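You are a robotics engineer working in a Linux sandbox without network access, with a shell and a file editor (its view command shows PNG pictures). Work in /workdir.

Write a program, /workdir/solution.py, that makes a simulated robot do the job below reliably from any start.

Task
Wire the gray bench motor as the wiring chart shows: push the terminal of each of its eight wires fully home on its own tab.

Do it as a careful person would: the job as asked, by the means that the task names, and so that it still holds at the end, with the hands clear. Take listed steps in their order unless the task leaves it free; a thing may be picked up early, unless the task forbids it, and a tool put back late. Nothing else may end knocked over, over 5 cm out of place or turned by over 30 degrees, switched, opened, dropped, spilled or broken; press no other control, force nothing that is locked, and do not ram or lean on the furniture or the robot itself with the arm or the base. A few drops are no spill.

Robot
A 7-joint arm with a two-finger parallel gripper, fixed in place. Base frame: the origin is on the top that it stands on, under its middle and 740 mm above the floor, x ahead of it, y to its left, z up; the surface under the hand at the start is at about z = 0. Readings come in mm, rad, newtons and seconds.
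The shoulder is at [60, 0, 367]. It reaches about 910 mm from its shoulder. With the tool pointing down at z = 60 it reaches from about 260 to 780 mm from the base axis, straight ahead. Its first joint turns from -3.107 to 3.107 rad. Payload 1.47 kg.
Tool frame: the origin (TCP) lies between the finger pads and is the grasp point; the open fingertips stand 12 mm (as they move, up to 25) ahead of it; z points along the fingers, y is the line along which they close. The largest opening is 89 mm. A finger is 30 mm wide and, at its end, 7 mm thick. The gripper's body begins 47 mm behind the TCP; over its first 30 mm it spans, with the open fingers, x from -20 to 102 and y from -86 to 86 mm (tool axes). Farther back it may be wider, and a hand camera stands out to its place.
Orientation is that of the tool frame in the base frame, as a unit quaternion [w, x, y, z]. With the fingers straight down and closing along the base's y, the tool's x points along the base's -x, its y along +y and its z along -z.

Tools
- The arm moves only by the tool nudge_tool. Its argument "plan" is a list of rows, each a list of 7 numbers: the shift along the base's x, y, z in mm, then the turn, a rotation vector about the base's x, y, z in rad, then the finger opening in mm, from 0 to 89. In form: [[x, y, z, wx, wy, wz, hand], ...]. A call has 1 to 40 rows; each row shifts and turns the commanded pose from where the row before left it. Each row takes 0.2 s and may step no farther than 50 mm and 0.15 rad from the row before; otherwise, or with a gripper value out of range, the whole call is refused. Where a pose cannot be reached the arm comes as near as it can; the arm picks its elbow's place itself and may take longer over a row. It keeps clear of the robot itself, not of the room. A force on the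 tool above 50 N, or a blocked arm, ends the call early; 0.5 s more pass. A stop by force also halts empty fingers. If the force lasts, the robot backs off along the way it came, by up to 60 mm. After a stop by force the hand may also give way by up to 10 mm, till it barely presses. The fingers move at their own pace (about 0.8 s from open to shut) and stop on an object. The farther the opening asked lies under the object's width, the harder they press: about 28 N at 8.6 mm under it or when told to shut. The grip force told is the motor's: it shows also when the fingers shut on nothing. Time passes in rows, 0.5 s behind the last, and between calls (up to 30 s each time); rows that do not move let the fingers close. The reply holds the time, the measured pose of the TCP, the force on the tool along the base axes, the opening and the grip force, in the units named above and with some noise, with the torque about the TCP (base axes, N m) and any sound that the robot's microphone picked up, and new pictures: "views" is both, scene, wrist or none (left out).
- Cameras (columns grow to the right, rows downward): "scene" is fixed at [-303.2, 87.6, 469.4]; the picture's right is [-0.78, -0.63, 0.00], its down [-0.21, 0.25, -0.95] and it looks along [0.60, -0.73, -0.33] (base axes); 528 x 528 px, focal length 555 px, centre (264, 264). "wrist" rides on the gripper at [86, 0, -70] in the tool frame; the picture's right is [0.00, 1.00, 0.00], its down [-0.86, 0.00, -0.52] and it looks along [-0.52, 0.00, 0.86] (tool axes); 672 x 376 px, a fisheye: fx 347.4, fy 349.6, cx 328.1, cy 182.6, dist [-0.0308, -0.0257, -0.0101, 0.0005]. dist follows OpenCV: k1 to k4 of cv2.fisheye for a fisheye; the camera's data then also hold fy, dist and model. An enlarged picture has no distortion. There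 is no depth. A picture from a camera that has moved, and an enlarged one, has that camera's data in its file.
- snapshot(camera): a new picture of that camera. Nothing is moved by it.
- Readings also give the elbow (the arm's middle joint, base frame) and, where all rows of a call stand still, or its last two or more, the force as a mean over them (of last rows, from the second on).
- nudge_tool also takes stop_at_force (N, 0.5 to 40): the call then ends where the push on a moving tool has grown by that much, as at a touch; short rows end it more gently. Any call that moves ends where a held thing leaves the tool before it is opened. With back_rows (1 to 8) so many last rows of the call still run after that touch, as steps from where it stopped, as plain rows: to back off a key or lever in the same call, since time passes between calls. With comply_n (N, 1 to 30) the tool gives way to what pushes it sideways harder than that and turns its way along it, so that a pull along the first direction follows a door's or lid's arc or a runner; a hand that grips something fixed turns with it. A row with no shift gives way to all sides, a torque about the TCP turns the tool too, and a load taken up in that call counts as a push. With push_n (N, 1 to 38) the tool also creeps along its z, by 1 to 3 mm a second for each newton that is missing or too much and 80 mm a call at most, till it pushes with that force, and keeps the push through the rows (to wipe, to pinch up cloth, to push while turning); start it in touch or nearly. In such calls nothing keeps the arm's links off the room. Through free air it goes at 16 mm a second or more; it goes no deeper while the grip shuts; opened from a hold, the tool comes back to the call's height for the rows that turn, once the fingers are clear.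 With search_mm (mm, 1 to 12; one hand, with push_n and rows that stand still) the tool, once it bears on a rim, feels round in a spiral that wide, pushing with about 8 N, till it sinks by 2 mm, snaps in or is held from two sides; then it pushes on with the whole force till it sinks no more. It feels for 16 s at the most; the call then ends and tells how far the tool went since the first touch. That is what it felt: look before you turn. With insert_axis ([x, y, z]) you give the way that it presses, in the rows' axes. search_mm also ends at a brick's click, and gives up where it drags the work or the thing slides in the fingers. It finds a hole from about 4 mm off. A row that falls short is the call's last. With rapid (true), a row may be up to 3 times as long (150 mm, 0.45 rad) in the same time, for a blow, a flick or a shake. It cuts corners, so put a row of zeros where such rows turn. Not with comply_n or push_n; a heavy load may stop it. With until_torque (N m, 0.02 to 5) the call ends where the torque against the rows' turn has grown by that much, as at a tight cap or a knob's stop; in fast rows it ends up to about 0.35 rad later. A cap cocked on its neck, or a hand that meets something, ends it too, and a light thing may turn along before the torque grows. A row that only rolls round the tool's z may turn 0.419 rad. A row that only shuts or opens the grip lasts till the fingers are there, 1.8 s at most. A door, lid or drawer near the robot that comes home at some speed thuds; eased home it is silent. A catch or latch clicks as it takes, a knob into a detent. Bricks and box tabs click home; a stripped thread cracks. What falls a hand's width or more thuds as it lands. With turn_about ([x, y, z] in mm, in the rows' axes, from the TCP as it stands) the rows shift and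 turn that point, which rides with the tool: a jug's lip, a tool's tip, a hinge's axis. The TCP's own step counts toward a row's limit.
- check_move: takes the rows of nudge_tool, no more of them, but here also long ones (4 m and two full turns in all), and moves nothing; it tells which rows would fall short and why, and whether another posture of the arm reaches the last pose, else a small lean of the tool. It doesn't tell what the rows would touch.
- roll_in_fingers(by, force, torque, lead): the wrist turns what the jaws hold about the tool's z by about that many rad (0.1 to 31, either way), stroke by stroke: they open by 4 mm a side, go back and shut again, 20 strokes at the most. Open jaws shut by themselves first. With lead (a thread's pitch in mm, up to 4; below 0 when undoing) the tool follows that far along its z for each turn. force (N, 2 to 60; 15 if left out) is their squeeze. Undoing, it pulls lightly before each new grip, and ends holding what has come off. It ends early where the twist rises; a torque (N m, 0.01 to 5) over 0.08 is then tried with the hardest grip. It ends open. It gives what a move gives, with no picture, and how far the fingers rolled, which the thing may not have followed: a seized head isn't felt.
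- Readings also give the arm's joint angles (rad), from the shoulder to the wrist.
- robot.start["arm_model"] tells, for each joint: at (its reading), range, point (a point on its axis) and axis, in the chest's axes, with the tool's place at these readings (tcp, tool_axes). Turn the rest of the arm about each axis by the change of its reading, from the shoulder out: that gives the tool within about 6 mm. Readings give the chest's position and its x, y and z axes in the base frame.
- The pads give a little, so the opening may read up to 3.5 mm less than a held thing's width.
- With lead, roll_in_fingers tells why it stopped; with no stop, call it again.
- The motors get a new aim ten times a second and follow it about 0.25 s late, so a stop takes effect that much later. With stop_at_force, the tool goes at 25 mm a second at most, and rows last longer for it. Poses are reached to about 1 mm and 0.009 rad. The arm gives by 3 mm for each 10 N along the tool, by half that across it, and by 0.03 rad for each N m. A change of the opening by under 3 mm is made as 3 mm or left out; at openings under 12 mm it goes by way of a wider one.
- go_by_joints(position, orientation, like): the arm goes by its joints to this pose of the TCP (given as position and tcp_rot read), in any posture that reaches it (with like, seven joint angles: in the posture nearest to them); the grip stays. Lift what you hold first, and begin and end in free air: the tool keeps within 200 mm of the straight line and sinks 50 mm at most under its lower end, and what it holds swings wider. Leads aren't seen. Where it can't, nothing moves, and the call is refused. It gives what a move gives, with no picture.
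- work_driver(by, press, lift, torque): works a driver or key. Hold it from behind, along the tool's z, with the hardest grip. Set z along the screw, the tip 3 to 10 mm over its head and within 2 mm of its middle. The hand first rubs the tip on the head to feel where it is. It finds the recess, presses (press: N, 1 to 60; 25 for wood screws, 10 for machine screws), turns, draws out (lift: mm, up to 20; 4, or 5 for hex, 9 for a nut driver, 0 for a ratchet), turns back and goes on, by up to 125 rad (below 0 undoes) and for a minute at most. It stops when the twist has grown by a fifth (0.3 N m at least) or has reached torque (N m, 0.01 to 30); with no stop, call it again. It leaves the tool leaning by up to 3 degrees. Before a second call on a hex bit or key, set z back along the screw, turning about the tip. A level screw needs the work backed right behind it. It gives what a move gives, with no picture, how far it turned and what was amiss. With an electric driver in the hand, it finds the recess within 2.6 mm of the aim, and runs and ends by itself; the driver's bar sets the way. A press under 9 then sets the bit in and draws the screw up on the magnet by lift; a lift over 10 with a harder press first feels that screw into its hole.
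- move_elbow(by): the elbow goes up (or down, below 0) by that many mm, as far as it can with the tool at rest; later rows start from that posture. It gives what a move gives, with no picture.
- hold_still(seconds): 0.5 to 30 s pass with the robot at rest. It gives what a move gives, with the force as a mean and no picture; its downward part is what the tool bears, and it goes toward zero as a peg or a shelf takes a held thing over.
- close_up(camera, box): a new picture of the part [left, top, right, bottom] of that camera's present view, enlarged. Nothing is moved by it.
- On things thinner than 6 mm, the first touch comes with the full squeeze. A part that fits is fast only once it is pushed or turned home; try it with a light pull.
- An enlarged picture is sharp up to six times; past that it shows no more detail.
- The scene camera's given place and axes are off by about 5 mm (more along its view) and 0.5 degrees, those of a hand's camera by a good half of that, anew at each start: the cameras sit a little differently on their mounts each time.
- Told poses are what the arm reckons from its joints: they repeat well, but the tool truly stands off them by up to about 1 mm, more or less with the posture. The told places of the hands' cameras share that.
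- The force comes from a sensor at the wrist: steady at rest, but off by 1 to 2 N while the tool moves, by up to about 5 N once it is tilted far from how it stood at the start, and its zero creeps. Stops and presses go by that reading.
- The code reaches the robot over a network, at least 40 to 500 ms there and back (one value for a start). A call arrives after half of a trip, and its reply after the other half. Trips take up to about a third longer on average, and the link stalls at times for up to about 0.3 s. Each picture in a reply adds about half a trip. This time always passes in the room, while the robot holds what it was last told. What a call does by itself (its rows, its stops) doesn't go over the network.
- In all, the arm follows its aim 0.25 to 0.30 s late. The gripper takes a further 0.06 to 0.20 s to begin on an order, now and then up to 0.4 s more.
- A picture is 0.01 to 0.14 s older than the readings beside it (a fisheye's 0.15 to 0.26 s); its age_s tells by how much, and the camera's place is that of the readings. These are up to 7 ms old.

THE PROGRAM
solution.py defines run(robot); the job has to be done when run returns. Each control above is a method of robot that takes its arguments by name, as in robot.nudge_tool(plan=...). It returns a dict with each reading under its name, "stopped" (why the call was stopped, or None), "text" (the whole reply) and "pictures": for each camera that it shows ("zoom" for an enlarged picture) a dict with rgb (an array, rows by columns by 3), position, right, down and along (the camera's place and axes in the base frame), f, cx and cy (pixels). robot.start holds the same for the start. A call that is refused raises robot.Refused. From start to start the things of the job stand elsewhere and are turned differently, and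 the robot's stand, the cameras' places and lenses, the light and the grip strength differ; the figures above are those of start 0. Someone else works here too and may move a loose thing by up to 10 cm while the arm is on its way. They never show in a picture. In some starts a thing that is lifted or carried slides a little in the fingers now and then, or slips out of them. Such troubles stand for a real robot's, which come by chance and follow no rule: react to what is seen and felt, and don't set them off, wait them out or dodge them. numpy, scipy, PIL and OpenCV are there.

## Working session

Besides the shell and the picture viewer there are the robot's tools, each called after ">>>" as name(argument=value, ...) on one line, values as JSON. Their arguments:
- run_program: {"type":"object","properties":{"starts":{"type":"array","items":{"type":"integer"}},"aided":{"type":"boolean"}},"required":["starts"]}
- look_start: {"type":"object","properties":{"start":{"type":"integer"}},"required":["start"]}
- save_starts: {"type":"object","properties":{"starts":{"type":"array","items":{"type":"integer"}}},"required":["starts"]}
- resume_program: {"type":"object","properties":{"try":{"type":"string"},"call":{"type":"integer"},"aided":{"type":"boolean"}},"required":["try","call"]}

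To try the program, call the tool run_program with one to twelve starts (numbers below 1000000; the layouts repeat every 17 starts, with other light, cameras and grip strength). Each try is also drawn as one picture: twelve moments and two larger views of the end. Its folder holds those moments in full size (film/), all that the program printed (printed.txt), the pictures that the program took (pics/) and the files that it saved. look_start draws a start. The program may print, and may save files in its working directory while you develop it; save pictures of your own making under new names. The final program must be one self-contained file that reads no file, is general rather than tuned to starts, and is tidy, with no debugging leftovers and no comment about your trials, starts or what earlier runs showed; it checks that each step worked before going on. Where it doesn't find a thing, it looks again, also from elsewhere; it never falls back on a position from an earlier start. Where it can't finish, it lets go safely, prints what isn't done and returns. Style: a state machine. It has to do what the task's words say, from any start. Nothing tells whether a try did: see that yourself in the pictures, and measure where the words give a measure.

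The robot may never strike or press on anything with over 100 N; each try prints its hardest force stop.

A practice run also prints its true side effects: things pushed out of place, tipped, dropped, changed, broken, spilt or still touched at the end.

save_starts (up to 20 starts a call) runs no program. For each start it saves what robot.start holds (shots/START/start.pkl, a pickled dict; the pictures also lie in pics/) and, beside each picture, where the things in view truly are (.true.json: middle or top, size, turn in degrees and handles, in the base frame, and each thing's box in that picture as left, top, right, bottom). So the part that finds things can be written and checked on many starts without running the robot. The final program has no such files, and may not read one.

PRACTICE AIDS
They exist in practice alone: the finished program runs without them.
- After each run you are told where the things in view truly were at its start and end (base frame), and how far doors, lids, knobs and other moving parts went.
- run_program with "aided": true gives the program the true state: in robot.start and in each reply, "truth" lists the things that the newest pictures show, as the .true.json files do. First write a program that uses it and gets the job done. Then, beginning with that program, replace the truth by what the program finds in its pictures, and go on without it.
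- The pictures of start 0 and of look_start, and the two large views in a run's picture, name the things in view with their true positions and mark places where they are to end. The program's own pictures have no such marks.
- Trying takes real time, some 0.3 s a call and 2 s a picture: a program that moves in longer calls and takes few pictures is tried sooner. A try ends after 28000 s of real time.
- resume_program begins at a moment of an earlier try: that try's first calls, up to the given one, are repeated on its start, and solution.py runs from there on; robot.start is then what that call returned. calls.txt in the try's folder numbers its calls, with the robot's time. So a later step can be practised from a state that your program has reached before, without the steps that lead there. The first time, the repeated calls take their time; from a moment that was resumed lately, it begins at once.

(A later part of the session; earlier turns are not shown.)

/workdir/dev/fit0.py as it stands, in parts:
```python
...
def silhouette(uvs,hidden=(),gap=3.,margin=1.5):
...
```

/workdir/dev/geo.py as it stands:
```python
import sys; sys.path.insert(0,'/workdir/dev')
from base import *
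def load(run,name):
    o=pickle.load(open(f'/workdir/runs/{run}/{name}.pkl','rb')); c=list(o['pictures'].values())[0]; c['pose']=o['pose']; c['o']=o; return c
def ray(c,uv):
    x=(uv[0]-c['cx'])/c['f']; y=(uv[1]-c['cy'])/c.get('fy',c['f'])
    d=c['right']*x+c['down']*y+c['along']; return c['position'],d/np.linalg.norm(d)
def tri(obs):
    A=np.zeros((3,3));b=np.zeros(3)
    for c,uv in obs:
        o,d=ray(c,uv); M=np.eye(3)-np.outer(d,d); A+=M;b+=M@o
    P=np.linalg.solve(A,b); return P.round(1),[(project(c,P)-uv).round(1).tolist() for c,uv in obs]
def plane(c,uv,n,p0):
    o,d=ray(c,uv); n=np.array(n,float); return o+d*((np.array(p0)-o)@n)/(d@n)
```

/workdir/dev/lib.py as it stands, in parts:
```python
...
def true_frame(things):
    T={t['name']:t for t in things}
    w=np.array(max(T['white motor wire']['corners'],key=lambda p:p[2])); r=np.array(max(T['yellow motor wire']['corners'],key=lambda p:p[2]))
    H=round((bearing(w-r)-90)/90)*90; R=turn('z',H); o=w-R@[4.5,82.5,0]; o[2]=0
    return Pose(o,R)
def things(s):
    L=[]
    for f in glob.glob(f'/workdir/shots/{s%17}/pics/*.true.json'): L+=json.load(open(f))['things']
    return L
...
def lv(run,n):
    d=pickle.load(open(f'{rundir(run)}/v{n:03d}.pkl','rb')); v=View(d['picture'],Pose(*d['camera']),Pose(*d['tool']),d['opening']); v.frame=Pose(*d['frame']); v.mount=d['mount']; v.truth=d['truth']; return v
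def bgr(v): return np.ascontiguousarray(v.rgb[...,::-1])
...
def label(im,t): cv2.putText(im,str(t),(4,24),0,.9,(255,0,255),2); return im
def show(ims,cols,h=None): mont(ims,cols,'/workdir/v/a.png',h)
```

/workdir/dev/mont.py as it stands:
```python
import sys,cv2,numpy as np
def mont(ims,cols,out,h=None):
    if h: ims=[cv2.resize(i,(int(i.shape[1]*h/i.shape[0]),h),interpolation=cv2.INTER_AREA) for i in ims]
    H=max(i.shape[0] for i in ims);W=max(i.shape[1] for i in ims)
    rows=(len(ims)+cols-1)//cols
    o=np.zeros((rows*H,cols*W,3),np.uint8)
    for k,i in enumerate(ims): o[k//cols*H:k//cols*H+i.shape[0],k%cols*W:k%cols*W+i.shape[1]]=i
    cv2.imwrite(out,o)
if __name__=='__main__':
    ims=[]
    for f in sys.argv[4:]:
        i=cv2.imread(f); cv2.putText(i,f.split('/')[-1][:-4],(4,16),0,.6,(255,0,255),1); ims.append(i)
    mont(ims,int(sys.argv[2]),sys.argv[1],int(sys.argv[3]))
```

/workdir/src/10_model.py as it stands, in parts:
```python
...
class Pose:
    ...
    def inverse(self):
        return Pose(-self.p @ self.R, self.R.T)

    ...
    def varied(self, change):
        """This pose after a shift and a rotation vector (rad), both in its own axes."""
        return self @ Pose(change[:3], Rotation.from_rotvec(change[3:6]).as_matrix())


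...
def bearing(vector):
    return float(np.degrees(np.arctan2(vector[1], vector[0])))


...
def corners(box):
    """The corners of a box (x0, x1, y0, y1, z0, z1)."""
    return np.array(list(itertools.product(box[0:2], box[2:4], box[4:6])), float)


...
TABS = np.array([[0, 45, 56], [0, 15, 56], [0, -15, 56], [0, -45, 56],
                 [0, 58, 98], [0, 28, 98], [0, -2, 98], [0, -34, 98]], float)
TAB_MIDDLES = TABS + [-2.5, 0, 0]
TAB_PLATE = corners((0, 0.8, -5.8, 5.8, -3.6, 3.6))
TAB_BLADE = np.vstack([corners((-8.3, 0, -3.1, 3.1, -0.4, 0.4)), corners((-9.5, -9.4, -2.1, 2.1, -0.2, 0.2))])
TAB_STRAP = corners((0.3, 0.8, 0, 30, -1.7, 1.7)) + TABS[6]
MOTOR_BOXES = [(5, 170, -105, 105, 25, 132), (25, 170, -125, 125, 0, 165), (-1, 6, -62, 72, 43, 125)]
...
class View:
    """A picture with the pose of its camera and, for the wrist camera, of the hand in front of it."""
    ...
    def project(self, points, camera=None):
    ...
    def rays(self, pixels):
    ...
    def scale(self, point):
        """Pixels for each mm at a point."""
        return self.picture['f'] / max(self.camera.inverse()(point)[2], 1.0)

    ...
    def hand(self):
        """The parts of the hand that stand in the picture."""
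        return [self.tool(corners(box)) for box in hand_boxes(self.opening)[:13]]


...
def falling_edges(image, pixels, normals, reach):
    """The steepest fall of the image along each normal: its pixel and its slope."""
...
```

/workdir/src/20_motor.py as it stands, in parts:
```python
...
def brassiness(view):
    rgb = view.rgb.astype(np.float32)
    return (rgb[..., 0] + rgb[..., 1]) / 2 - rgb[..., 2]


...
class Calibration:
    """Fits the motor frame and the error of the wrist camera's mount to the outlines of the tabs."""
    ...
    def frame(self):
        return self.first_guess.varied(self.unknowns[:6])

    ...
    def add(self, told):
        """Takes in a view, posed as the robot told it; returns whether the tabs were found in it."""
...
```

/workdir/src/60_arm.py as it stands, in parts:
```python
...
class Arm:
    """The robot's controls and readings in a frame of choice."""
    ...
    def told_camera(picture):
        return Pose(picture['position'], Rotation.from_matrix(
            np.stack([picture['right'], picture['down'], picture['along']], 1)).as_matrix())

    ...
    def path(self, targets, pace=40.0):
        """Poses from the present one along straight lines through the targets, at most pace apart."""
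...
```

>>> run_program(starts=[1,2,3,6,9,10,11,15])

```text
start 1: the program ran to its end; ended at 66 s after 51 calls; force stops 0; side effects: none; picture: runs/015_start1/film.png
truly, at the start (base frame, mm): white motor wire middle [323.0, -388.0, 12.0]; white spade terminal middle [294.0, -432.0, 3.0], turned 176.0 degrees; black motor wire middle [305.0, -372.0, 9.0]; black spade terminal middle [263.0, -431.0, 3.0], turned 178.0 degrees; green motor wire middle [266.0, -381.0, 8.0]; green spade terminal middle [190.0, -475.0, 3.0], turned 176.0 degrees; red motor wire middle [339.0, -614.0, 19.0]; red spade terminal middle [314.0, -597.0, 3.0], turned 7.0 degrees; orange motor wire middle [317.0, -619.0, 10.0]; orange spade terminal middle [285.0, -575.0, 3.0], turned 0.0 degrees; brown motor wire middle [297.0, -629.0, 8.0]; brown spade terminal middle [249.0, -565.0, 3.0], turned 2.0 degrees; blue motor wire middle [279.0, -653.0, 7.0]; blue spade terminal middle [219.0, -589.0, 3.0], turned -5.0 degrees; yellow motor wire middle [262.0, -652.0, 6.0]; yellow spade terminal middle [175.0, -553.0, 3.0], turned 2.0 degrees
truly, at the end (base frame, mm): white motor wire middle [323.0, -388.0, 12.0]; white spade terminal middle [294.0, -432.0, 3.0], turned 176.0 degrees; black motor wire middle [305.0, -372.0, 9.0]; black spade terminal middle [263.0, -431.0, 3.0], turned 178.0 degrees; green motor wire middle [266.0, -381.0, 8.0]; green spade terminal middle [190.0, -475.0, 3.0], turned 176.0 degrees; red motor wire middle [339.0, -614.0, 19.0]; red spade terminal middle [314.0, -597.0, 3.0], turned 7.0 degrees; orange motor wire middle [317.0, -619.0, 10.0]; orange spade terminal middle [285.0, -575.0, 3.0], turned 0.0 degrees; brown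 motor wire middle [297.0, -629.0, 8.0]; brown spade terminal middle [249.0, -565.0, 3.0], turned 2.0 degrees; blue motor wire middle [279.0, -653.0, 7.0]; blue spade terminal middle [219.0, -589.0, 3.0], turned -5.0 degrees; yellow motor wire middle [262.0, -652.0, 6.0]; yellow spade terminal middle [175.0, -553.0, 3.0], turned 2.0 degrees

start 2: the program ran to its end; ended at 72 s after 52 calls; force stops 0; side effects: none; picture: runs/015_start2/film.png
truly, at the start (base frame, mm): white motor wire middle [447.0, 273.0, 12.0]; white spade terminal middle [500.0, 259.0, 3.0], turned -88.0 degrees; black motor wire middle [428.0, 248.0, 9.0]; black spade terminal middle [493.0, 202.0, 3.0], turned -88.0 degrees; green motor wire middle [405.0, 218.0, 8.0]; green spade terminal middle [471.0, 128.0, 3.0], turned -90.0 degrees; red motor wire middle [637.0, 274.0, 13.0]; red spade terminal middle [592.0, 271.0, 3.0], turned 97.0 degrees; orange motor wire middle [676.0, 265.0, 10.0]; orange spade terminal middle [646.0, 226.0, 3.0], turned 89.0 degrees; brown motor wire middle [661.0, 240.0, 9.0]; brown spade terminal middle [582.0, 200.0, 3.0], turned 87.0 degrees; blue motor wire middle [703.0, 233.0, 7.0]; blue spade terminal middle [636.0, 178.0, 3.0], turned 90.0 degrees; yellow motor wire middle [695.0, 220.0, 6.0]; yellow spade terminal middle [585.0, 160.0, 3.0], turned 98.0 degrees
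truly, at the end (base frame, mm): white motor wire middle [447.0, 273.0, 12.0]; white spade terminal middle [500.0, 259.0, 3.0], turned -88.0 degrees; black motor wire middle [428.0, 248.0, 9.0]; black spade terminal middle [493.0, 202.0, 3.0], turned -88.0 degrees; green motor wire middle [405.0, 218.0, 8.0]; green spade terminal middle [471.0, 128.0, 3.0], turned -90.0 degrees; red motor wire middle [637.0, 274.0, 13.0]; red spade terminal middle [592.0, 271.0, 3.0], turned 97.0 degrees; orange motor wire middle [676.0, 265.0, 10.0]; orange spade terminal middle [646.0, 226.0, 3.0], turned 89.0 degrees; brown motor wire middle [661.0, 240.0, 9.0]; brown spade terminal middle [582.0, 200.0, 3.0], turned 87.0 degrees; blue motor wire middle [703.0, 233.0, 7.0]; blue spade terminal middle [636.0, 178.0, 3.0], turned 90.0 degrees; yellow motor wire middle [695.0, 220.0, 6.0]; yellow spade terminal middle [585.0, 160.0, 3.0], turned 98.0 degrees

start 3: the program ran to its end; ended at 69 s after 51 calls; force stops 0; side effects: none; picture: runs/015_start3/film.png
truly, at the start (base frame, mm): white motor wire middle [322.0, -443.0, 12.0]; white spade terminal middle [299.0, -493.0, 3.0], turned 179.0 degrees; black motor wire middle [298.0, -415.0, 9.0]; black spade terminal middle [243.0, -461.0, 3.0], turned -173.0 degrees; green motor wire middle [272.0, -396.0, 8.0]; green spade terminal middle [189.0, -453.0, 3.0], turned -173.0 degrees; red motor wire middle [329.0, -663.0, 16.0]; red spade terminal middle [302.0, -644.0, 3.0], turned 4.0 degrees; orange motor wire middle [312.0, -655.0, 10.0]; orange spade terminal middle [288.0, -595.0, 3.0], turned -8.0 degrees; brown motor wire middle [300.0, -694.0, 8.0]; brown spade terminal middle [247.0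, -652.0, 3.0], turned 5.0 degrees; blue motor wire middle [279.0, -681.0, 8.0]; blue spade terminal middle [229.0, -589.0, 3.0], turned -3.0 degrees; yellow motor wire middle [255.0, -709.0, 6.0]; yellow spade terminal middle [152.0, -624.0, 3.0], turned 3.0 degrees
truly, at the end (base frame, mm): white motor wire middle [322.0, -443.0, 12.0]; white spade terminal middle [299.0, -493.0, 3.0], turned 179.0 degrees; black motor wire middle [298.0, -415.0, 9.0]; black spade terminal middle [243.0, -461.0, 3.0], turned -173.0 degrees; green motor wire middle [272.0, -396.0, 8.0]; green spade terminal middle [189.0, -453.0, 3.0], turned -173.0 degrees; red motor wire middle [329.0, -663.0, 16.0]; red spade terminal middle [302.0, -644.0, 3.0], turned 4.0 degrees; orange motor wire middle [312.0, -655.0, 10.0]; orange spade terminal middle [288.0, -595.0, 3.0], turned -8.0 degrees; brown motor wire middle [300.0, -694.0, 8.0]; brown spade terminal middle [247.0, -652.0, 3.0], turned 5.0 degrees; blue motor wire middle [279.0, -681.0, 8.0]; blue spade terminal middle [229.0, -589.0, 3.0], turned -3.0 degrees; yellow motor wire middle [255.0, -709.0, 6.0]; yellow spade terminal middle [152.0, -624.0, 3.0], turned 3.0 degrees

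start 6: the program ran to its end; ended at 68 s after 51 calls; force stops 0; side effects: none; picture: runs/015_start6/film.png
truly, at the start (base frame, mm): white motor wire middle [325.0, -380.0, 12.0]; white spade terminal middle [305.0, -408.0, 3.0], turned -175.0 degrees; black motor wire middle [312.0, -386.0, 10.0]; black spade terminal middle [279.0, -466.0, 3.0], turned 174.0 degrees; green motor wire middle [269.0, -366.0, 8.0]; green spade terminal middle [175.0, -440.0, 3.0], turned -174.0 degrees; red motor wire middle [327.0, -598.0, 14.0]; red spade terminal middle [312.0, -559.0, 3.0], turned 6.0 degrees; orange motor wire middle [317.0, -627.0, 10.0]; orange spade terminal middle [282.0, -598.0, 3.0], turned -2.0 degrees; brown motor wire middle [307.0, -624.0, 8.0]; brown spade terminal middle [280.0, -552.0, 3.0], turned -5.0 degrees; blue motor wire middle [284.0, -630.0, 7.0]; blue spade terminal middle [232.0, -538.0, 3.0], turned 2.0 degrees; yellow motor wire middle [254.0, -642.0, 6.0]; yellow spade terminal middle [163.0, -539.0, 3.0], turned -3.0 degrees
truly, at the end (base frame, mm): white motor wire middle [325.0, -380.0, 12.0]; white spade terminal middle [305.0, -408.0, 3.0], turned -175.0 degrees; black motor wire middle [312.0, -386.0, 10.0]; black spade terminal middle [279.0, -466.0, 3.0], turned 174.0 degrees; green motor wire middle [269.0, -366.0, 8.0]; green spade terminal middle [175.0, -440.0, 3.0], turned -174.0 degrees; red motor wire middle [327.0, -598.0, 14.0]; red spade terminal middle [312.0, -559.0, 3.0], turned 6.0 degrees; orange motor wire middle [317.0, -627.0, 10.0]; orange spade terminal middle [282.0, -598.0, 3.0], turned -2.0 degrees; brown motor wire middle [307.0, -624.0, 8.0]; brown spade terminal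 middle [280.0, -552.0, 3.0], turned -5.0 degrees; blue motor wire middle [284.0, -630.0, 7.0]; blue spade terminal middle [232.0, -538.0, 3.0], turned 2.0 degrees; yellow motor wire middle [254.0, -642.0, 6.0]; yellow spade terminal middle [163.0, -539.0, 3.0], turned -3.0 degrees

start 9: the program ran to its end; ended at 65 s after 51 calls; force stops 0; side effects: none; picture: runs/015_start9/film.png
truly, at the start (base frame, mm): white motor wire middle [335.0, -434.0, 13.0]; white spade terminal middle [325.0, -474.0, 3.0], turned 179.0 degrees; black motor wire middle [310.0, -411.0, 9.0]; black spade terminal middle [267.0, -456.0, 3.0], turned -175.0 degrees; green motor wire middle [280.0, -394.0, 8.0]; green spade terminal middle [195.0, -451.0, 3.0], turned 178.0 degrees; red motor wire middle [320.0, -630.0, 13.0]; red spade terminal middle [325.0, -583.0, 3.0], turned -8.0 degrees; orange motor wire middle [312.0, -670.0, 10.0]; orange spade terminal middle [274.0, -632.0, 3.0], turned 0.0 degrees; brown motor wire middle [296.0, -667.0, 9.0]; brown spade terminal middle [244.0, -591.0, 3.0], turned -5.0 degrees; blue motor wire middle [285.0, -703.0, 7.0]; blue spade terminal middle [235.0, -635.0, 3.0], turned -2.0 degrees; yellow motor wire middle [256.0, -719.0, 6.0]; yellow spade terminal middle [154.0, -646.0, 3.0], turned -5.0 degrees
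truly, at the end (base frame, mm): white motor wire middle [335.0, -434.0, 13.0]; white spade terminal middle [325.0, -474.0, 3.0], turned 179.0 degrees; black motor wire middle [310.0, -411.0, 9.0]; black spade terminal middle [267.0, -456.0, 3.0], turned -175.0 degrees; green motor wire middle [280.0, -394.0, 8.0]; green spade terminal middle [195.0, -451.0, 3.0], turned 178.0 degrees; red motor wire middle [320.0, -630.0, 13.0]; red spade terminal middle [325.0, -583.0, 3.0], turned -8.0 degrees; orange motor wire middle [312.0, -670.0, 10.0]; orange spade terminal middle [274.0, -632.0, 3.0], turned 0.0 degrees; brown motor wire middle [296.0, -667.0, 9.0]; brown spade terminal middle [244.0, -591.0, 3.0], turned -5.0 degrees; blue motor wire middle [285.0, -703.0, 7.0]; blue spade terminal middle [235.0, -635.0, 3.0], turned -2.0 degrees; yellow motor wire middle [256.0, -719.0, 6.0]; yellow spade terminal middle [154.0, -646.0, 3.0], turned -5.0 degrees

start 10: the program ran to its end; ended at 71 s after 51 calls; force stops 0; side effects: none; picture: runs/015_start10/film.png
truly, at the start (base frame, mm): white motor wire middle [313.0, 222.0, 12.0]; white spade terminal middle [374.0, 225.0, 3.0], turned -88.0 degrees; black motor wire middle [294.0, 192.0, 9.0]; black spade terminal middle [373.0, 151.0, 3.0], turned -86.0 degrees; green motor wire middle [272.0, 158.0, 8.0]; green spade terminal middle [351.0, 71.0, 3.0], turned -86.0 degrees; red motor wire middle [487.0, 217.0, 13.0]; red spade terminal middle [440.0, 204.0, 3.0], turned 94.0 degrees; orange motor wire middle [504.0, 204.0, 10.0]; orange spade terminal middle [446.0, 171.0, 3.0], turned 85.0 degrees; brown motor wire middle [522.0, 192.0, 8.0]; brown spade terminal middle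 [453.0, 143.0, 3.0], turned 87.0 degrees; blue motor wire middle [554.0, 179.0, 7.0]; blue spade terminal middle [491.0, 115.0, 3.0], turned 94.0 degrees; yellow motor wire middle [541.0, 150.0, 7.0]; yellow spade terminal middle [436.0, 71.0, 3.0], turned 88.0 degrees
truly, at the end (base frame, mm): white motor wire middle [313.0, 222.0, 12.0]; white spade terminal middle [374.0, 225.0, 3.0], turned -88.0 degrees; black motor wire middle [294.0, 192.0, 9.0]; black spade terminal middle [373.0, 151.0, 3.0], turned -86.0 degrees; green motor wire middle [272.0, 158.0, 8.0]; green spade terminal middle [351.0, 71.0, 3.0], turned -86.0 degrees; red motor wire middle [487.0, 217.0, 13.0]; red spade terminal middle [440.0, 204.0, 3.0], turned 94.0 degrees; orange motor wire middle [504.0, 204.0, 10.0]; orange spade terminal middle [446.0, 171.0, 3.0], turned 85.0 degrees; brown motor wire middle [522.0, 192.0, 8.0]; brown spade terminal middle [453.0, 143.0, 3.0], turned 87.0 degrees; blue motor wire middle [554.0, 179.0, 7.0]; blue spade terminal middle [491.0, 115.0, 3.0], turned 94.0 degrees; yellow motor wire middle [541.0, 150.0, 7.0]; yellow spade terminal middle [436.0, 71.0, 3.0], turned 88.0 degrees

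start 11: the program ran to its end; ended at 77 s after 52 calls; force stops 0; side effects: none; picture: runs/015_start11/film.png
truly, at the start (base frame, mm): white motor wire middle [405.0, 221.0, 12.0]; white spade terminal middle [462.0, 218.0, 3.0], turned -83.0 degrees; black motor wire middle [365.0, 204.0, 9.0]; black spade terminal middle [415.0, 166.0, 3.0], turned -91.0 degrees; green motor wire middle [364.0, 176.0, 8.0]; green spade terminal middle [449.0, 102.0, 3.0], turned -93.0 degrees; red motor wire middle [613.0, 236.0, 18.0]; red spade terminal middle [590.0, 218.0, 3.0], turned 83.0 degrees; orange motor wire middle [616.0, 215.0, 10.0]; orange spade terminal middle [567.0, 186.0, 3.0], turned 89.0 degrees; brown motor wire middle [640.0, 197.0, 8.0]; brown spade terminal middle [594.0, 150.0, 3.0], turned 85.0 degrees; blue motor wire middle [636.0, 181.0, 7.0]; blue spade terminal middle [548.0, 116.0, 3.0], turned 96.0 degrees; yellow motor wire middle [642.0, 154.0, 6.0]; yellow spade terminal middle [539.0, 59.0, 3.0], turned 82.0 degrees
truly, at the end (base frame, mm): white motor wire middle [405.0, 221.0, 12.0]; white spade terminal middle [462.0, 218.0, 3.0], turned -83.0 degrees; black motor wire middle [365.0, 204.0, 9.0]; black spade terminal middle [415.0, 166.0, 3.0], turned -91.0 degrees; green motor wire middle [364.0, 176.0, 8.0]; green spade terminal middle [449.0, 102.0, 3.0], turned -93.0 degrees; red motor wire middle [613.0, 236.0, 18.0]; red spade terminal middle [590.0, 218.0, 3.0], turned 83.0 degrees; orange motor wire middle [616.0, 215.0, 10.0]; orange spade terminal middle [567.0, 186.0, 3.0], turned 89.0 degrees; brown motor wire middle [640.0, 197.0, 8.0]; brown spade terminal middle [594.0, 150.0,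 3.0], turned 85.0 degrees; blue motor wire middle [636.0, 181.0, 7.0]; blue spade terminal middle [548.0, 116.0, 3.0], turned 96.0 degrees; yellow motor wire middle [642.0, 154.0, 6.0]; yellow spade terminal middle [539.0, 59.0, 3.0], turned 82.0 degrees

start 15: the program ran to its end; ended at 69 s after 51 calls; force stops 0; side effects: none; picture: runs/015_start15/film.png
truly, at the start (base frame, mm): white motor wire middle [319.0, -406.0, 12.0]; white spade terminal middle [313.0, -465.0, 3.0], turned -174.0 degrees; black motor wire middle [291.0, -382.0, 9.0]; black spade terminal middle [239.0, -449.0, 3.0], turned -178.0 degrees; green motor wire middle [266.0, -374.0, 7.0]; green spade terminal middle [191.0, -461.0, 3.0], turned -175.0 degrees; red motor wire middle [341.0, -612.0, 21.0]; red spade terminal middle [335.0, -584.0, 3.0], turned 0.0 degrees; orange motor wire middle [314.0, -611.0, 10.0]; orange spade terminal middle [280.0, -557.0, 3.0], turned 5.0 degrees; brown motor wire middle [294.0, -618.0, 8.0]; brown spade terminal middle [249.0, -544.0, 3.0], turned 0.0 degrees; blue motor wire middle [280.0, -655.0, 7.0]; blue spade terminal middle [222.0, -593.0, 3.0], turned 3.0 degrees; yellow motor wire middle [253.0, -637.0, 7.0]; yellow spade terminal middle [183.0, -527.0, 3.0], turned 2.0 degrees
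truly, at the end (base frame, mm): white motor wire middle [319.0, -406.0, 12.0]; white spade terminal middle [313.0, -465.0, 3.0], turned -174.0 degrees; black motor wire middle [291.0, -382.0, 9.0]; black spade terminal middle [239.0, -449.0, 3.0], turned -178.0 degrees; green motor wire middle [266.0, -374.0, 7.0]; green spade terminal middle [191.0, -461.0, 3.0], turned -175.0 degrees; red motor wire middle [341.0, -612.0, 21.0]; red spade terminal middle [335.0, -584.0, 3.0], turned 0.0 degrees; orange motor wire middle [314.0, -611.0, 10.0]; orange spade terminal middle [280.0, -557.0, 3.0], turned 5.0 degrees; brown motor wire middle [294.0, -618.0, 8.0]; brown spade terminal middle [249.0, -544.0, 3.0], turned 0.0 degrees; blue motor wire middle [280.0, -655.0, 7.0]; blue spade terminal middle [222.0, -593.0, 3.0], turned 3.0 degrees; yellow motor wire middle [253.0, -637.0, 7.0]; yellow spade terminal middle [183.0, -527.0, 3.0], turned 2.0 degrees
```

```bash
cd /workdir; for r in runs/015_*; do echo $r; grep -h "find_board\|rejected\|touch \|Error\|END" $r/log.txt | grep -v "^   c" | cut -d']' -f2- | tr '\n' ' '; echo; grep calib\  $r/log.txt | tail -3 | cut -d']' -f2-; done; tail -22 runs/015_start1/log.txt
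```

```text
runs/015_start1
 find_board 5.0 35  find_board 7.84 35  touch [-235.34   -0.05   25.55] [0.  0.3 0.5]  touch [-235.05   -1.35   25.55] [0.  0.1 0.8]  touch [-234.45   -1.55   25.55] [0.  0.2 0.6]  END cpu 2.919302235 
 calib 735 [0.1  0.09 0.08 0.09] [ 0.45  0.54 -0.   -0.    0.01 -0.16 -1.2   0.74  0.59 -0.09  0.17 -0.48 -0.22]
 calib 554 [0.11 0.08 0.09 0.1  0.1 ] [ 0.44  0.52  0.   -0.    0.01 -0.25 -0.99  0.59  0.69 -0.13  0.14 -0.4  -0.21]
 calib 522 [0.12 0.07 0.12 0.11 0.09 0.12] [ 0.38  0.52  0.14 -0.    0.   -0.44 -0.62  0.5   0.58 -0.16  0.1  -0.24 -0.19]
runs/015_start10
 find_board 5.0 30  find_board 6.75 41  touch [-235.04   -0.06   25.58] [-0.1  0.2  0.6]  touch [-235.14    0.04   25.58] [ 0.2 -0.2  0.5]  touch [-234.94   -0.16   25.58] [ 0.3 -0.3  0.1]  END cpu 3.079029676 
 calib 746 [0.09 0.09 0.07 0.1 ] [-4.43  1.81  0.    0.01  0.01  0.02  1.85 -0.91 -1.38  0.1   0.11  0.32 -0.21]
 calib 533 [0.1  0.08 0.1  0.11 0.07] [-4.39  1.77  0.    0.02  0.01 -0.17  2.28 -1.25 -1.48  0.03  0.05  0.48 -0.18]
 calib 524 [0.11 0.08 0.1  0.12 0.07 0.1 ] [-4.41  1.75 -0.    0.02  0.01 -0.11  2.13 -1.27 -1.45  0.03  0.06  0.41 -0.16]
runs/015_start11
 find_board 5.0 25  find_board 7.54 32  touch [-234.48   -0.51   25.1 ] [-0.2 -0.1 -0. ]  touch [-235.08    0.09   24.9 ] [ 0.1 -0.1  0.2]  touch [-234.88    0.39   25.2 ] [ 0.3 -0.4  0. ]  END cpu 2.658282133 
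 calib 737 [0.14 0.13 0.07 0.09] [-3.19 -0.12 -0.    0.01  0.03 -0.55  0.52 -0.02 -0.31  0.29  0.01 -0.18 -0.18]
 calib 536 [0.14 0.17 0.1  0.12 0.14] [-3.17 -0.17 -0.    0.01  0.03 -0.8   1.02 -0.63 -0.37  0.15 -0.07 -0.01 -0.15]
 calib 521 [0.13 0.17 0.1  0.11 0.15 0.1 ] [-3.16 -0.18 -0.12  0.01  0.03 -0.78  0.95 -0.59 -0.23  0.17 -0.06 -0.04 -0.14]
runs/015_start15
 find_board 5.0 31  find_board 7.5 34  touch [-234.96   -0.     25.17] [ 0.2 -0.   0.6]  touch [-234.96    0.1    25.27] [-0.1  0.   0.7]  touch [-234.36   -0.4    25.37] [-0.   0.1  0.8]  END cpu 2.430769222 
 calib 734 [0.09 0.09 0.04 0.06] [-2.6  -3.44  0.01 -0.    0.01 -0.24  0.31  0.86  5.59  0.14 -0.46  0.13 -0.23]
 calib 557 [0.1  0.08 0.04 0.06 0.1 ] [-2.59 -3.41  0.01 -0.01  0.02  0.05 -0.45  1.04  5.58  0.18 -0.33 -0.11 -0.23]
 calib 520 [0.1  0.09 0.05 0.07 0.12 0.18] [-2.62 -3.42  0.17 -0.01  0.02  0.07 -0.54  0.96  5.4   0.15 -0.32 -0.13 -0.21]
runs/015_start2
 find_board 5.0 31  find_board 7.4 34  touch [-235.09   -0.21   25.72] [-0.2  0.2  0.6]  touch [-235.49   -0.31   25.72] [ 0.1 -0.2  0.5]  touch [-234.99   -0.51   25.62] [ 0.1 -0.1  0.5]  END cpu 2.657783095 
 calib 754 [0.09 0.09 0.08 0.1 ] [-4.3   5.01  0.01 -0.02  0.01 -0.86  1.72 -2.12  1.42 -0.07  0.4   0.11 -0.2 ]
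 calib 535 [0.1  0.11 0.07 0.09 0.09] [-4.3   5.01  0.01 -0.02  0.01 -0.86  1.72 -1.99  1.38 -0.04  0.41  0.11 -0.19]
 calib 521 [0.1  0.11 0.07 0.08 0.07 0.1 ] [-4.27  5.01 -0.09 -0.02  0.02 -0.77  1.48 -1.96  1.47 -0.03  0.44  0.03 -0.18]
runs/015_start3
 find_board 5.0 34  find_board 6.63 39  touch [-234.52    0.3    24.89] [0.2 0.2 0.4]  touch [-234.72   -0.     24.99] [ 0.3 -0.   0.4]  touch [-235.53   -1.5    24.79] [-0.1  0.4  0.9]  END cpu 2.632379276 
 calib 743 [0.09 0.1  0.06 0.07] [-3.37  3.06  0.    0.01  0.01  0.02  2.45 -1.48 -1.52 -0.09  0.09 -0.04 -0.21]
 calib 532 [0.11 0.07 0.07 0.08 0.15] [-3.36  3.07 -0.    0.    0.01  0.35  1.59 -1.21 -1.54 -0.02  0.22 -0.31 -0.2 ]
 calib 525 [0.12 0.08 0.08 0.09 0.14 0.12] [-3.37  3.06 -0.06  0.    0.02  0.43  1.39 -1.17 -1.48 -0.01  0.24 -0.38 -0.19]
runs/015_start6
 find_board 5.0 32  find_board 7.63 32  touch [-234.69   -0.08   25.53] [ 0.2 -0.1  0.5]  touch [-234.39   -1.68   25.43] [ 0.1 -0.   0.7]  touch [-234.69   -0.38   25.43] [ 0.1 -0.2  0.3]  END cpu 2.561368389 
 calib 730 [0.08 0.09 0.07 0.07] [ 0.68 -3.72 -0.   -0.01  0.01 -0.5  -2.75 -1.96 -2.69 -0.27 -0.15  0.2  -0.23]
 calib 563 [0.08 0.1  0.06 0.06 0.08] [ 0.71 -3.68 -0.   -0.01  0.01 -0.19 -3.51 -1.79 -2.67 -0.24 -0.03 -0.05 -0.23]
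 calib 526 [0.09 0.11 0.07 0.07 0.08 0.12] [ 0.73 -3.69 -0.18 -0.01  0.01 -0.18 -3.55 -1.76 -2.47 -0.22 -0.02 -0.07 -0.22]
runs/015_start9
 find_board 5.0 33  find_board 7.41 28  touch [-234.04   -0.     24.91] [-0.2  0.3  0.5]  touch [-235.54    0.1    25.01] [-0.2 -0.1  0.2]  touch [-235.34   -1.5    24.91] [ 0.1 -0.2  0.3]  END cpu 3.219501881 
 calib 732 [0.09 0.08 0.07 0.09] [-1.39 -2.36 -0.   -0.02  0.02 -0.17 -2.51  2.01  2.92  0.23 -0.03 -0.07 -0.21]
 calib 555 [0.1  0.13 0.09 0.12 0.18] [-1.36 -2.4  -0.   -0.02  0.02 -0.34 -2.13  1.52  2.87  0.12 -0.11  0.03 -0.19]
 calib 552 [0.12 0.14 0.1  0.12 0.16 0.1 ] [-1.36 -2.38 -0.09 -0.02  0.02 -0.36 -2.1   1.46  3.03  0.11 -0.11  0.05 -0.16]
[36s c30] view 11
   c31 n8 w89 [-156.    -0.9  220.5] yaw0.0 tilt-8.0 F [ 0.1 -0.5  0.6] 88.8 0.1 j7=1.95  
[39s c33] view 12
   c34 n3 w89 [-70.3 -70.3 224.3] yaw0.1 tilt-19.7 F [ 0.3 -1.2  0.9] 88.8 0.0 j7=2.10  
[43s c36] view 13
   c37 n4 w89 [-69.4  70.2 225.4] yaw-0.0 tilt-20.1 F [ 0.3 -1.4  0.8] 88.8 0.1 j7=2.31  
[46s c39] view 14
   c40 n8 w17 [-235.2   -0.6   69.9] yaw0.1 tilt0.1 F [ 0.   0.5 -0.1] 17.1 0.0 j7=1.59  
[49s c42] view 15
   c43 n3 w17 [-235.1   -0.5   28.5] yaw-0.2 tilt0.0 F [-0.1  0.   0.2] 17.1 0.0 j7=1.58  
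   c44 n17 w17 [-235.3   -0.1   25.6] yaw-0.1 tilt0.0 F [0.  0.3 0.5] 17.1 0.1 j7=1.57  stopped in row 7: the force on the tool changed by as much as was aske
[53s c44] touch [-235.34   -0.05   25.55] [0.  0.3 0.5]
   c45 n1 w17 [-234.5    1.    44.3] yaw-0.1 tilt-0.1 F [-0.1  0.2  0. ] 17.1 0.1 j7=1.58  
   c46 n13 w17 [-234.8   -1.8   28.2] yaw90.2 tilt-0.1 F [ 0.1 -0.1  0. ] 17.1 0.1 j7=0.31  
   c47 n17 w17 [-235.    -1.4   25.6] yaw90.2 tilt0.0 F [0.  0.1 0.8] 17.1 0.2 j7=0.31  stopped in row 8: the force on the tool changed by as much as was aske
[59s c47] touch [-235.05   -1.35   25.55] [0.  0.1 0.8]
   c48 n1 w17 [-235.5   -0.5   44.8] yaw90.2 tilt0.2 F [-0.3  0.2  0.2] 17.1 0.1 j7=0.29  
   c49 n13 w17 [-234.9   -1.3   28.3] yaw179.8 tilt0.1 F [-0.5  0.4 -0.1] 17.1 0.2 j7=-1.00  
   c50 n17 w17 [-234.4   -1.6   25.6] yaw179.7 tilt0.1 F [0.  0.2 0.6] 17.1 0.0 j7=-0.99  stopped in row 8: the force on the tool changed by as much as was aske
[65s c50] touch [-234.45   -1.55   25.55] [0.  0.2 0.6]
   c51 n1 w17 [-235.    -1.    44.9] yaw179.8 tilt-0.0 F [ 0.1 -0.   0.3] 17.1 0.0 j7=-1.02  
[66s c51] END cpu 2.919302235
```

```bash
cd /workdir && python - <<'E'
import sys; sys.path.insert(0,'/workdir/dev')
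from lib import *
show([label(bgr(lv('015_start1',n)),n) for n in range(3,15)],4,420)
E
```

```text
(no output)
```

View /workdir/v/a.png

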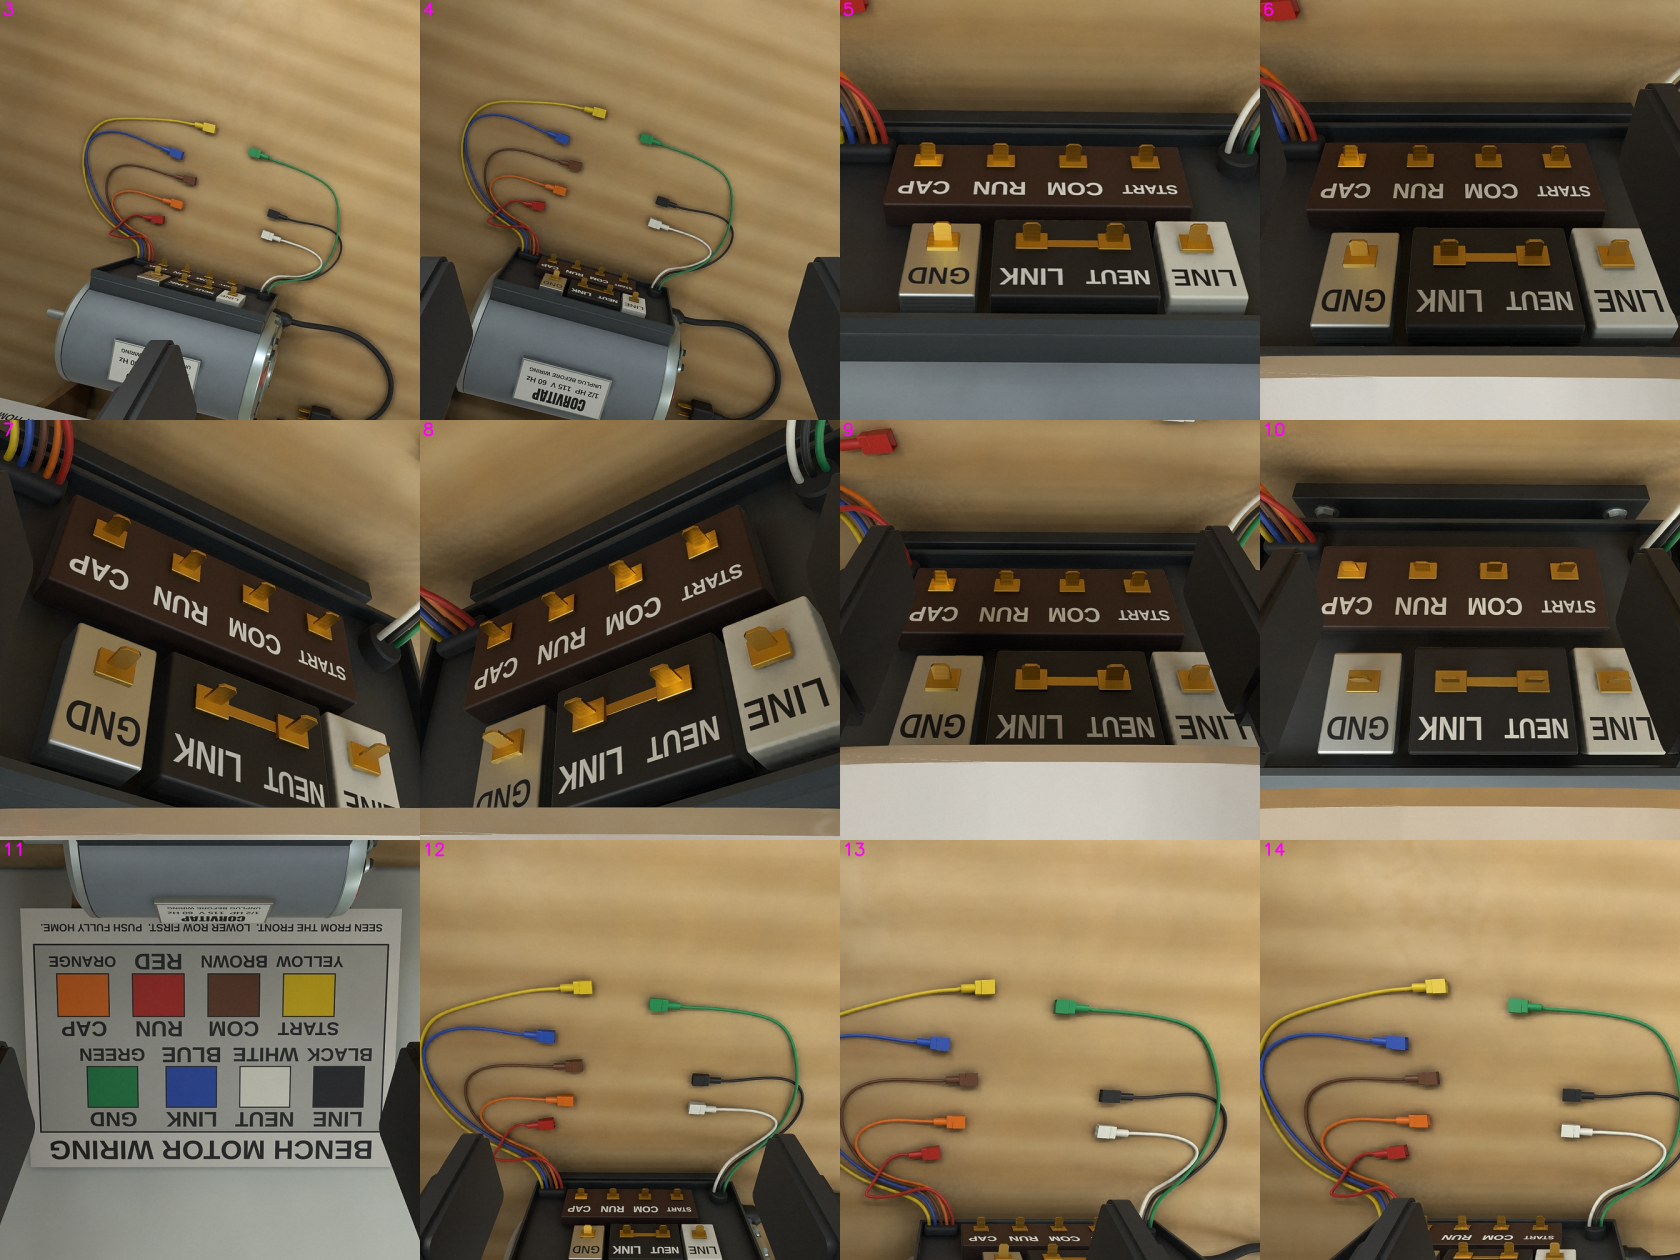

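```bash
cd /workdir && cat > dev/cal2.py <<'E'
import sys; sys.path.insert(0,'/workdir/dev')
from lib import *
from fit0 import silhouette
views=[lv(f'015_start{s}',n) for s in (1,2,3,10,15) for n in range(5,11)]
def model(x):
    c=x[0:24].reshape(8,3); pw,ph,pt,tl,tw,tt,ch=x[24:31]; S=[]
    for p in c:
        S.append(corners((0,pt,-pw,pw,-ph,ph))+p)
        S.append(np.vstack([corners((-tl+ch,0,-tw,tw,-tt,tt)),corners((-tl,-tl+.01,-tw+x[31],tw-x[31],-tt*.5,tt*.5))])+p)
    return S
x=np.r_[TABS.ravel(),5.8,3.6,.8,9.5,3.1,.4,1.2,1.,0]; x0=x.copy(); H=np.zeros((len(views),6))
for reach in (1.2,.7,.5,.5):
    obs=[]
    for k,v in enumerate(views):
        cam=v.camera.varied(H[k]); S=model(x); sc=v.scale(TABS.mean(0))
        I,J,T,N=silhouette([v.project(s,cam) for s in S],[v.project(s,cam) for s in [TAB_STRAP,*v.hand()]],gap=2); V=np.vstack(S)
        q,g=falling_edges(brassiness(v),v.project(V[I]*(1-T)+V[J]*T,cam),N,reach*sc); ok=g>6
        obs.append((I[ok],J[ok],T[ok],N[ok],q[ok]))
    def res(x,k,h):
        I,J,T,N,q=obs[k]; V=np.vstack(model(x)); v=views[k]
        return ((v.project(V[I]*(1-T)+V[J]*T,v.camera.varied(h))-q)*N).sum(1)+x[32]
    for it in range(4):
        n=len(x); A=np.zeros((n+H.size,)*2); b=np.zeros(len(A)); med=[]
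        for k in range(len(views)):
            r=res(x,k,H[k]); z=np.r_[x,H[k]]; e=1e-5
            Jm=np.stack([(res((z+e*d)[:n],k,(z+e*d)[n:])-r)/e for d in np.eye(n+6)],1); w=1/(1+(r/.3)**2)
            idx=np.r_[np.arange(n),n+6*k+np.arange(6)]; A[np.ix_(idx,idx)]+=Jm.T@(Jm*w[:,None]); b[idx]+=Jm.T@(r*w); med.append(np.median(abs(r)))
        pr=np.r_[np.full(n,.01),np.tile([.001]*3+[10]*3,len(views))]; pr[[0,1,2,9,10,11,15]]=1e6
        d=np.linalg.solve(A+np.diag(pr),-b-pr*np.r_[x-x0,H.ravel()]); x+=d[:n]; H+=d[n:].reshape(-1,6)
    print(np.round(med,2))
print(x[:24].reshape(8,3)); print(x[24:])
for k,v in enumerate(views):
    B=TABS.mean(0); print(v.camera(v.camera.varied(H[k]).inverse()(B))-B, H[k,3:]*57.3, '\n' if k%6==5 else '')
E
python dev/cal2.py
```

```text
[0.34 0.25 0.34 0.37 0.23 0.13 0.6  0.14 0.25 0.25 0.13 0.11 0.41 0.15 0.29 0.23 0.13 0.12 0.42 0.16 0.32 0.51 0.16 0.11 1.01 0.18 0.3  0.25 0.15 0.1 ]
[0.2  0.16 0.15 0.19 0.2  0.14 0.34 0.13 0.13 0.17 0.12 0.1  0.36 0.15 0.15 0.17 0.13 0.12 0.48 0.16 0.17 0.25 0.16 0.1  0.49 0.15 0.12 0.15 0.11 0.09]
[0.16 0.15 0.13 0.17 0.19 0.14 0.17 0.14 0.13 0.18 0.13 0.1  0.18 0.16 0.15 0.18 0.12 0.12 0.17 0.16 0.17 0.23 0.16 0.1  0.17 0.15 0.11 0.16 0.11 0.09]
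[0.16 0.15 0.13 0.17 0.19 0.14 0.17 0.13 0.13 0.19 0.13 0.1  0.14 0.16 0.15 0.17 0.12 0.12 0.17 0.16 0.17 0.23 0.16 0.09 0.13 0.15 0.1  0.15 0.11 0.09]
[[  0.    45.    56.  ]
 [ -0.02  14.99  56.01]
 [ -0.02 -14.99  56.02]
 [ -0.   -45.    56.  ]
 [  0.13  58.    98.01]
 [ -0.    28.02  98.02]
 [ -0.03  -2.01  98.03]
 [  0.04 -33.98  98.06]]
[ 5.68  3.52 -0.    9.46  2.97  0.42  1.37  0.99  0.37]
[-0.41  0.4  -0.08] [-0.1   0.33 -0.6 ] 
[ 0.16  0.23 -0.12] [ 0.15 -0.    0.03] 
[ 0.27 -0.63 -0.32] [ 0.1  -0.03  0.1 ] 
[ 0.15 -0.17 -0.26] [ 0.06 -0.14 -0.02] 
[ 0.25 -0.07  0.23] [0.01 0.02 0.04] 
[ 0.12 -0.18  0.23] [-0.    0.1   0.15] 

[-2.99  1.63  2.05] [-0.09  0.94 -0.64] 
[0.21 0.01 0.03] [ 0.13  0.16 -0.01] 
[1.04 1.22 0.01] [0.13 0.03 0.04] 
[ 0.03  0.03 -0.04] [0.24 0.06 0.05] 
[ 0.37 -0.02 -0.08] [0.09 0.07 0.03] 
[ 0.45  0.18 -0.18] [-0.03  0.11 -0.09] 

[-1.29  0.15 -0.74] [-0.12  0.02 -0.04] 
[ 0.24  0.2  -0.19] [0.12 0.06 0.04] 
[1.38 1.38 0.05] [ 0.12 -0.06  0.1 ] 
[0.57 0.03 0.09] [0.1  0.03 0.07] 
[ 0.22  0.32 -0.15] [-0.   -0.02  0.01] 
[ 0.27  0.11 -0.08] [-0.09  0.02  0.  ] 

[-2.02 -0.31 -0.57] [0.05 0.03 0.33] 
[ 0.22  0.06 -0.1 ] [0.23 0.05 0.05] 
[0.38 1.04 0.5 ] [ 0.16 -0.02  0.08] 
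[ 0.91  0.44 -0.22] [0.05 0.17 0.02] 
[ 0.65 -0.15 -0.01] [ 0.09 -0.05  0.04] 
[0.15 0.   0.04] [ 0.07 -0.19 -0.09] 

[-4.96 -1.48  4.4 ] [ 0.04 -0.26 -0.07] 
[-0.02 -0.25  0.14] [0.22 0.   0.02] 
[ 0.33 -1.33  0.29] [0.18 0.05 0.01] 
[0.36 0.16 0.05] [0.09 0.15 0.02] 
[ 0.34  0.26 -0.1 ] [ 0.04 -0.    0.02] 
[0.63 0.11 0.14] [ 0.01  0.1  -0.04] 
```

```bash
cd /workdir && python - <<'E'
import re
p='src/10_model.py'; s=open(p).read()
s=s.replace("corners((0, 0.8, -5.8, 5.8, -3.6, 3.6))","corners((0, 0.05, -5.75, 5.75, -3.6, 3.6))")
s=s.replace("corners((-8.3, 0, -3.1, 3.1, -0.4, 0.4)), corners((-9.5, -9.4, -2.1, 2.1, -0.2, 0.2))","corners((-8.1, 0, -3.05, 3.05, -0.45, 0.45)), corners((-9.55, -9.5, -2, 2, -0.25, 0.25))")
s=s.replace("corners((0.3, 0.8, 0, 30, -1.7, 1.7))","corners((0, 0.05, 0, 30, -1.7, 1.7))")
open(p,'w').write(s)
E
cat > dev/cal3.py <<'E'
import sys; sys.path.insert(0,'/workdir/dev')
from lib import *
import lib
last=[None]
def nt(*a): last[0]=a
lib.note=nt
def told(v): return View(v.picture,Arm.told_camera(v.picture),v.frame@v.tool,v.opening)
def fingers(v,mount):
    t=told(v); cam=t.tool.inverse()@t.camera.varied(mount); w=View(v.picture,cam); g=-v.rgb.astype(np.float32).mean(2); out=[]
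    for sgn in (1,-1):
        P=np.array([[x,sgn*(v.opening/2+7),24.7] for x in np.linspace(5,11,12)]); P=np.array([[15,sgn*(v.opening/2+7),z] for z in np.linspace(14,20,12)])
        q,_=falling_edges(g,w.project(P),np.tile([sgn,0.],(12,1)),20); r=w.rays(q); X=cam.p+r*((15-cam.p[0])/r[:,:1]); out.append(np.median(X[:,1]))
        P=np.array([[14,sgn*(v.opening/2+y),23.7] for y in np.linspace(3.5,6,8)])
        q,_=falling_edges(g,w.project(P),np.tile([0,-1.],(8,1)),20); r=w.rays(q); X=cam.p+r*((23.7-cam.p[2])/r[:,2:]); out.append(np.median(X[:,0]))
    return np.array([(out[0]+out[2])/2,out[0]-out[2]-v.opening,(out[1]+out[3])/2,out[1]-out[3]])
for use in ([5,6,7,8,9,10],[5,6,7,8,9],[6,7,8,10]):
  print(use)
  for s in (1,2,3,6,9,10,11,15):
    vs=[lv(f'015_start{s}',n) for n in use]; c=Calibration(lv(f'015_start{s}',5).frame)
    ok=[c.add(told(v)) for v in vs]; d=true_frame(things(s)).inverse()@c.frame
    print(s,sum(ok),last[0][2],last[0][3][6:],'frame',d.p,round(bearing(d.R[:,0]),2),'fing',fingers(lv(f'015_start{s}',15),c.mount))
E
python dev/cal3.py
```

```text
[5, 6, 7, 8, 9, 10]
1 6 [0.07 0.04 0.1  0.09 0.06 0.1 ] [-0.61  0.51  0.56 -0.16  0.1  -0.27 -0.02] frame [ 1.01 -0.79  0.16] 0.24 fing [-0.46 14.32 15.05  0.08]
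2 6 [0.06 0.12 0.04 0.07 0.06 0.09] [ 1.57 -1.96  1.55 -0.02  0.43  0.05  0.  ] frame [-1.34 -1.39 -0.18] 0.02 fing [-0.29 14.94 15.65 -1.07]
3 6 [0.07 0.07 0.06 0.08 0.1  0.06] [ 1.42 -1.15 -1.4   0.01  0.25 -0.37  0.01] frame [ 0.61 -0.21 -0.13] 0.2 fing [-0.49 14.27 14.49  0.07]
6 6 [0.05 0.12 0.04 0.06 0.04 0.09] [-3.59 -1.79 -2.41 -0.21 -0.02 -0.09 -0.02] frame [ 0.19 -1.23 -0.29] 0.13 fing [-0.83 14.28 15.15  0.04]
9 6 [0.09 0.11 0.08 0.1  0.17 0.05] [-2.06  1.61  2.98  0.15 -0.11  0.05  0.01] frame [-0.41 -0.84 -0.07] 0.19 fing [-0.75 14.66 14.88  0.04]
10 6 [0.07 0.07 0.08 0.12 0.07 0.05] [ 2.15 -1.28 -1.43  0.03  0.07  0.4   0.01] frame [-0.71 -0.05 -0.  ] -0.21 fing [ 0.23 14.29 15.25 -0.15]
11 6 [0.12 0.12 0.08 0.08 0.17 0.07] [ 0.96 -0.5  -0.21  0.19 -0.05 -0.05  0.03] frame [-0.27 -1.1  -0.14] -0.0 fing [-0.18 14.04 14.12  0.05]
15 6 [0.06 0.1  0.04 0.05 0.09 0.06] [-0.59  0.93  5.34  0.15 -0.31 -0.18 -0.01] frame [0.29 0.59 0.25] 0.17 fing [ 0.62 14.92 15.46  0.02]
[5, 6, 7, 8, 9]
1 5 [0.07 0.06 0.07 0.07 0.09] [-0.97  0.56  0.62 -0.14  0.14 -0.41 -0.02] frame [ 1.08 -0.81  0.  ] 0.39 fing [-0.69 14.3  15.06  0.17]
2 5 [0.06 0.1  0.05 0.07 0.06] [ 1.86 -2.01  1.39 -0.04  0.39  0.15  0.01] frame [-1.4  -1.39  0.01] -0.1 fing [-0.12 14.98 16.09 -0.07]
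3 5 [0.06 0.07 0.05 0.07 0.13] [ 1.5  -1.23 -1.51 -0.02  0.23 -0.35  0.  ] frame [ 0.58 -0.21 -0.  ] 0.17 fing [-0.45 14.31 14.5   0.05]
6 5 [0.05 0.1  0.04 0.06 0.07] [-3.54 -1.82 -2.7  -0.24 -0.03 -0.08 -0.02] frame [ 0.13 -1.24  0.  ] 0.13 fing [-0.8  14.33 15.07  0.03]
9 5 [0.08 0.13 0.08 0.11 0.15] [-1.99  1.55  2.87  0.13 -0.13  0.07  0.  ] frame [-0.41 -0.85 -0.  ] 0.18 fing [-0.71 14.7  14.89  0.04]
10 5 [0.06 0.06 0.09 0.09 0.06] [ 2.4  -1.27 -1.49  0.02  0.05  0.51  0.01] frame [-0.67 -0.01  0.  ] -0.35 fing [ 0.41 14.3  15.23 -0.22]
11 5 [0.12 0.14 0.08 0.09 0.13] [ 1.19 -0.65 -0.38  0.15 -0.08  0.04  0.03] frame [-0.3 -1.1 -0. ] -0.11 fing [-0.03 14.11 14.19  0.01]
15 5 [0.06 0.09 0.03 0.05 0.07] [-0.47  1.02  5.59  0.19 -0.33 -0.14 -0.02] frame [0.33 0.59 0.01] 0.12 fing [ 0.7  14.85 15.48 -0.01]
[6, 7, 8, 10]
1 4 [0.07 0.07 0.06 0.07] [-0.27 -0.03  0.87 -0.34  0.03 -0.19 -0.01] frame [ 1.05 -0.79  0.1 ] 0.16 fing [-0.27 14.33 15.31  0.04]
2 4 [0.12 0.05 0.06 0.06] [ 0.98 -1.71  1.34  0.06  0.57 -0.02 -0.  ] frame [-1.35 -1.39 -0.14] 0.09 fing [-0.57 14.95 16.23 -0.04]
3 4 [0.07 0.04 0.05 0.06] [ 1.23 -1.02 -1.57  0.07  0.3  -0.36  0.  ] frame [ 0.6  -0.25 -0.14] 0.18 fing [-0.58 14.31 14.48  0.05]
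6 4 [0.12 0.05 0.05 0.07] [-3.91 -1.46 -2.58 -0.11  0.08 -0.09 -0.02] frame [ 0.16 -1.27 -0.25] 0.12 fing [-0.96 14.27 14.98  0.03]
9 4 [0.1  0.05 0.07 0.04] [-2.69  1.64  3.13  0.11  0.07  0.02  0.01] frame [-0.44 -0.84  0.01] 0.25 fing [-1.03 14.6  14.77  0.05]
10 4 [0.1  0.04 0.11 0.04] [ 2.84 -1.07 -1.42  0.06 -0.13  0.41  0.01] frame [-0.75  0.02  0.09] -0.18 fing [ 0.53 14.23 15.08 -0.15]
11 4 [0.08 0.06 0.07 0.05] [ 1.06 -0.4  -0.03  0.16 -0.09 -0.06  0.03] frame [-0.28 -1.08 -0.04] 0.06 fing [-0.13 13.94 13.94  0.07]
15 4 [0.08 0.04 0.06 0.05] [-0.87  0.78  5.42  0.12 -0.23 -0.17 -0.01] frame [0.3  0.57 0.19] 0.15 fing [ 0.51 14.94 15.58  0.  ]
```

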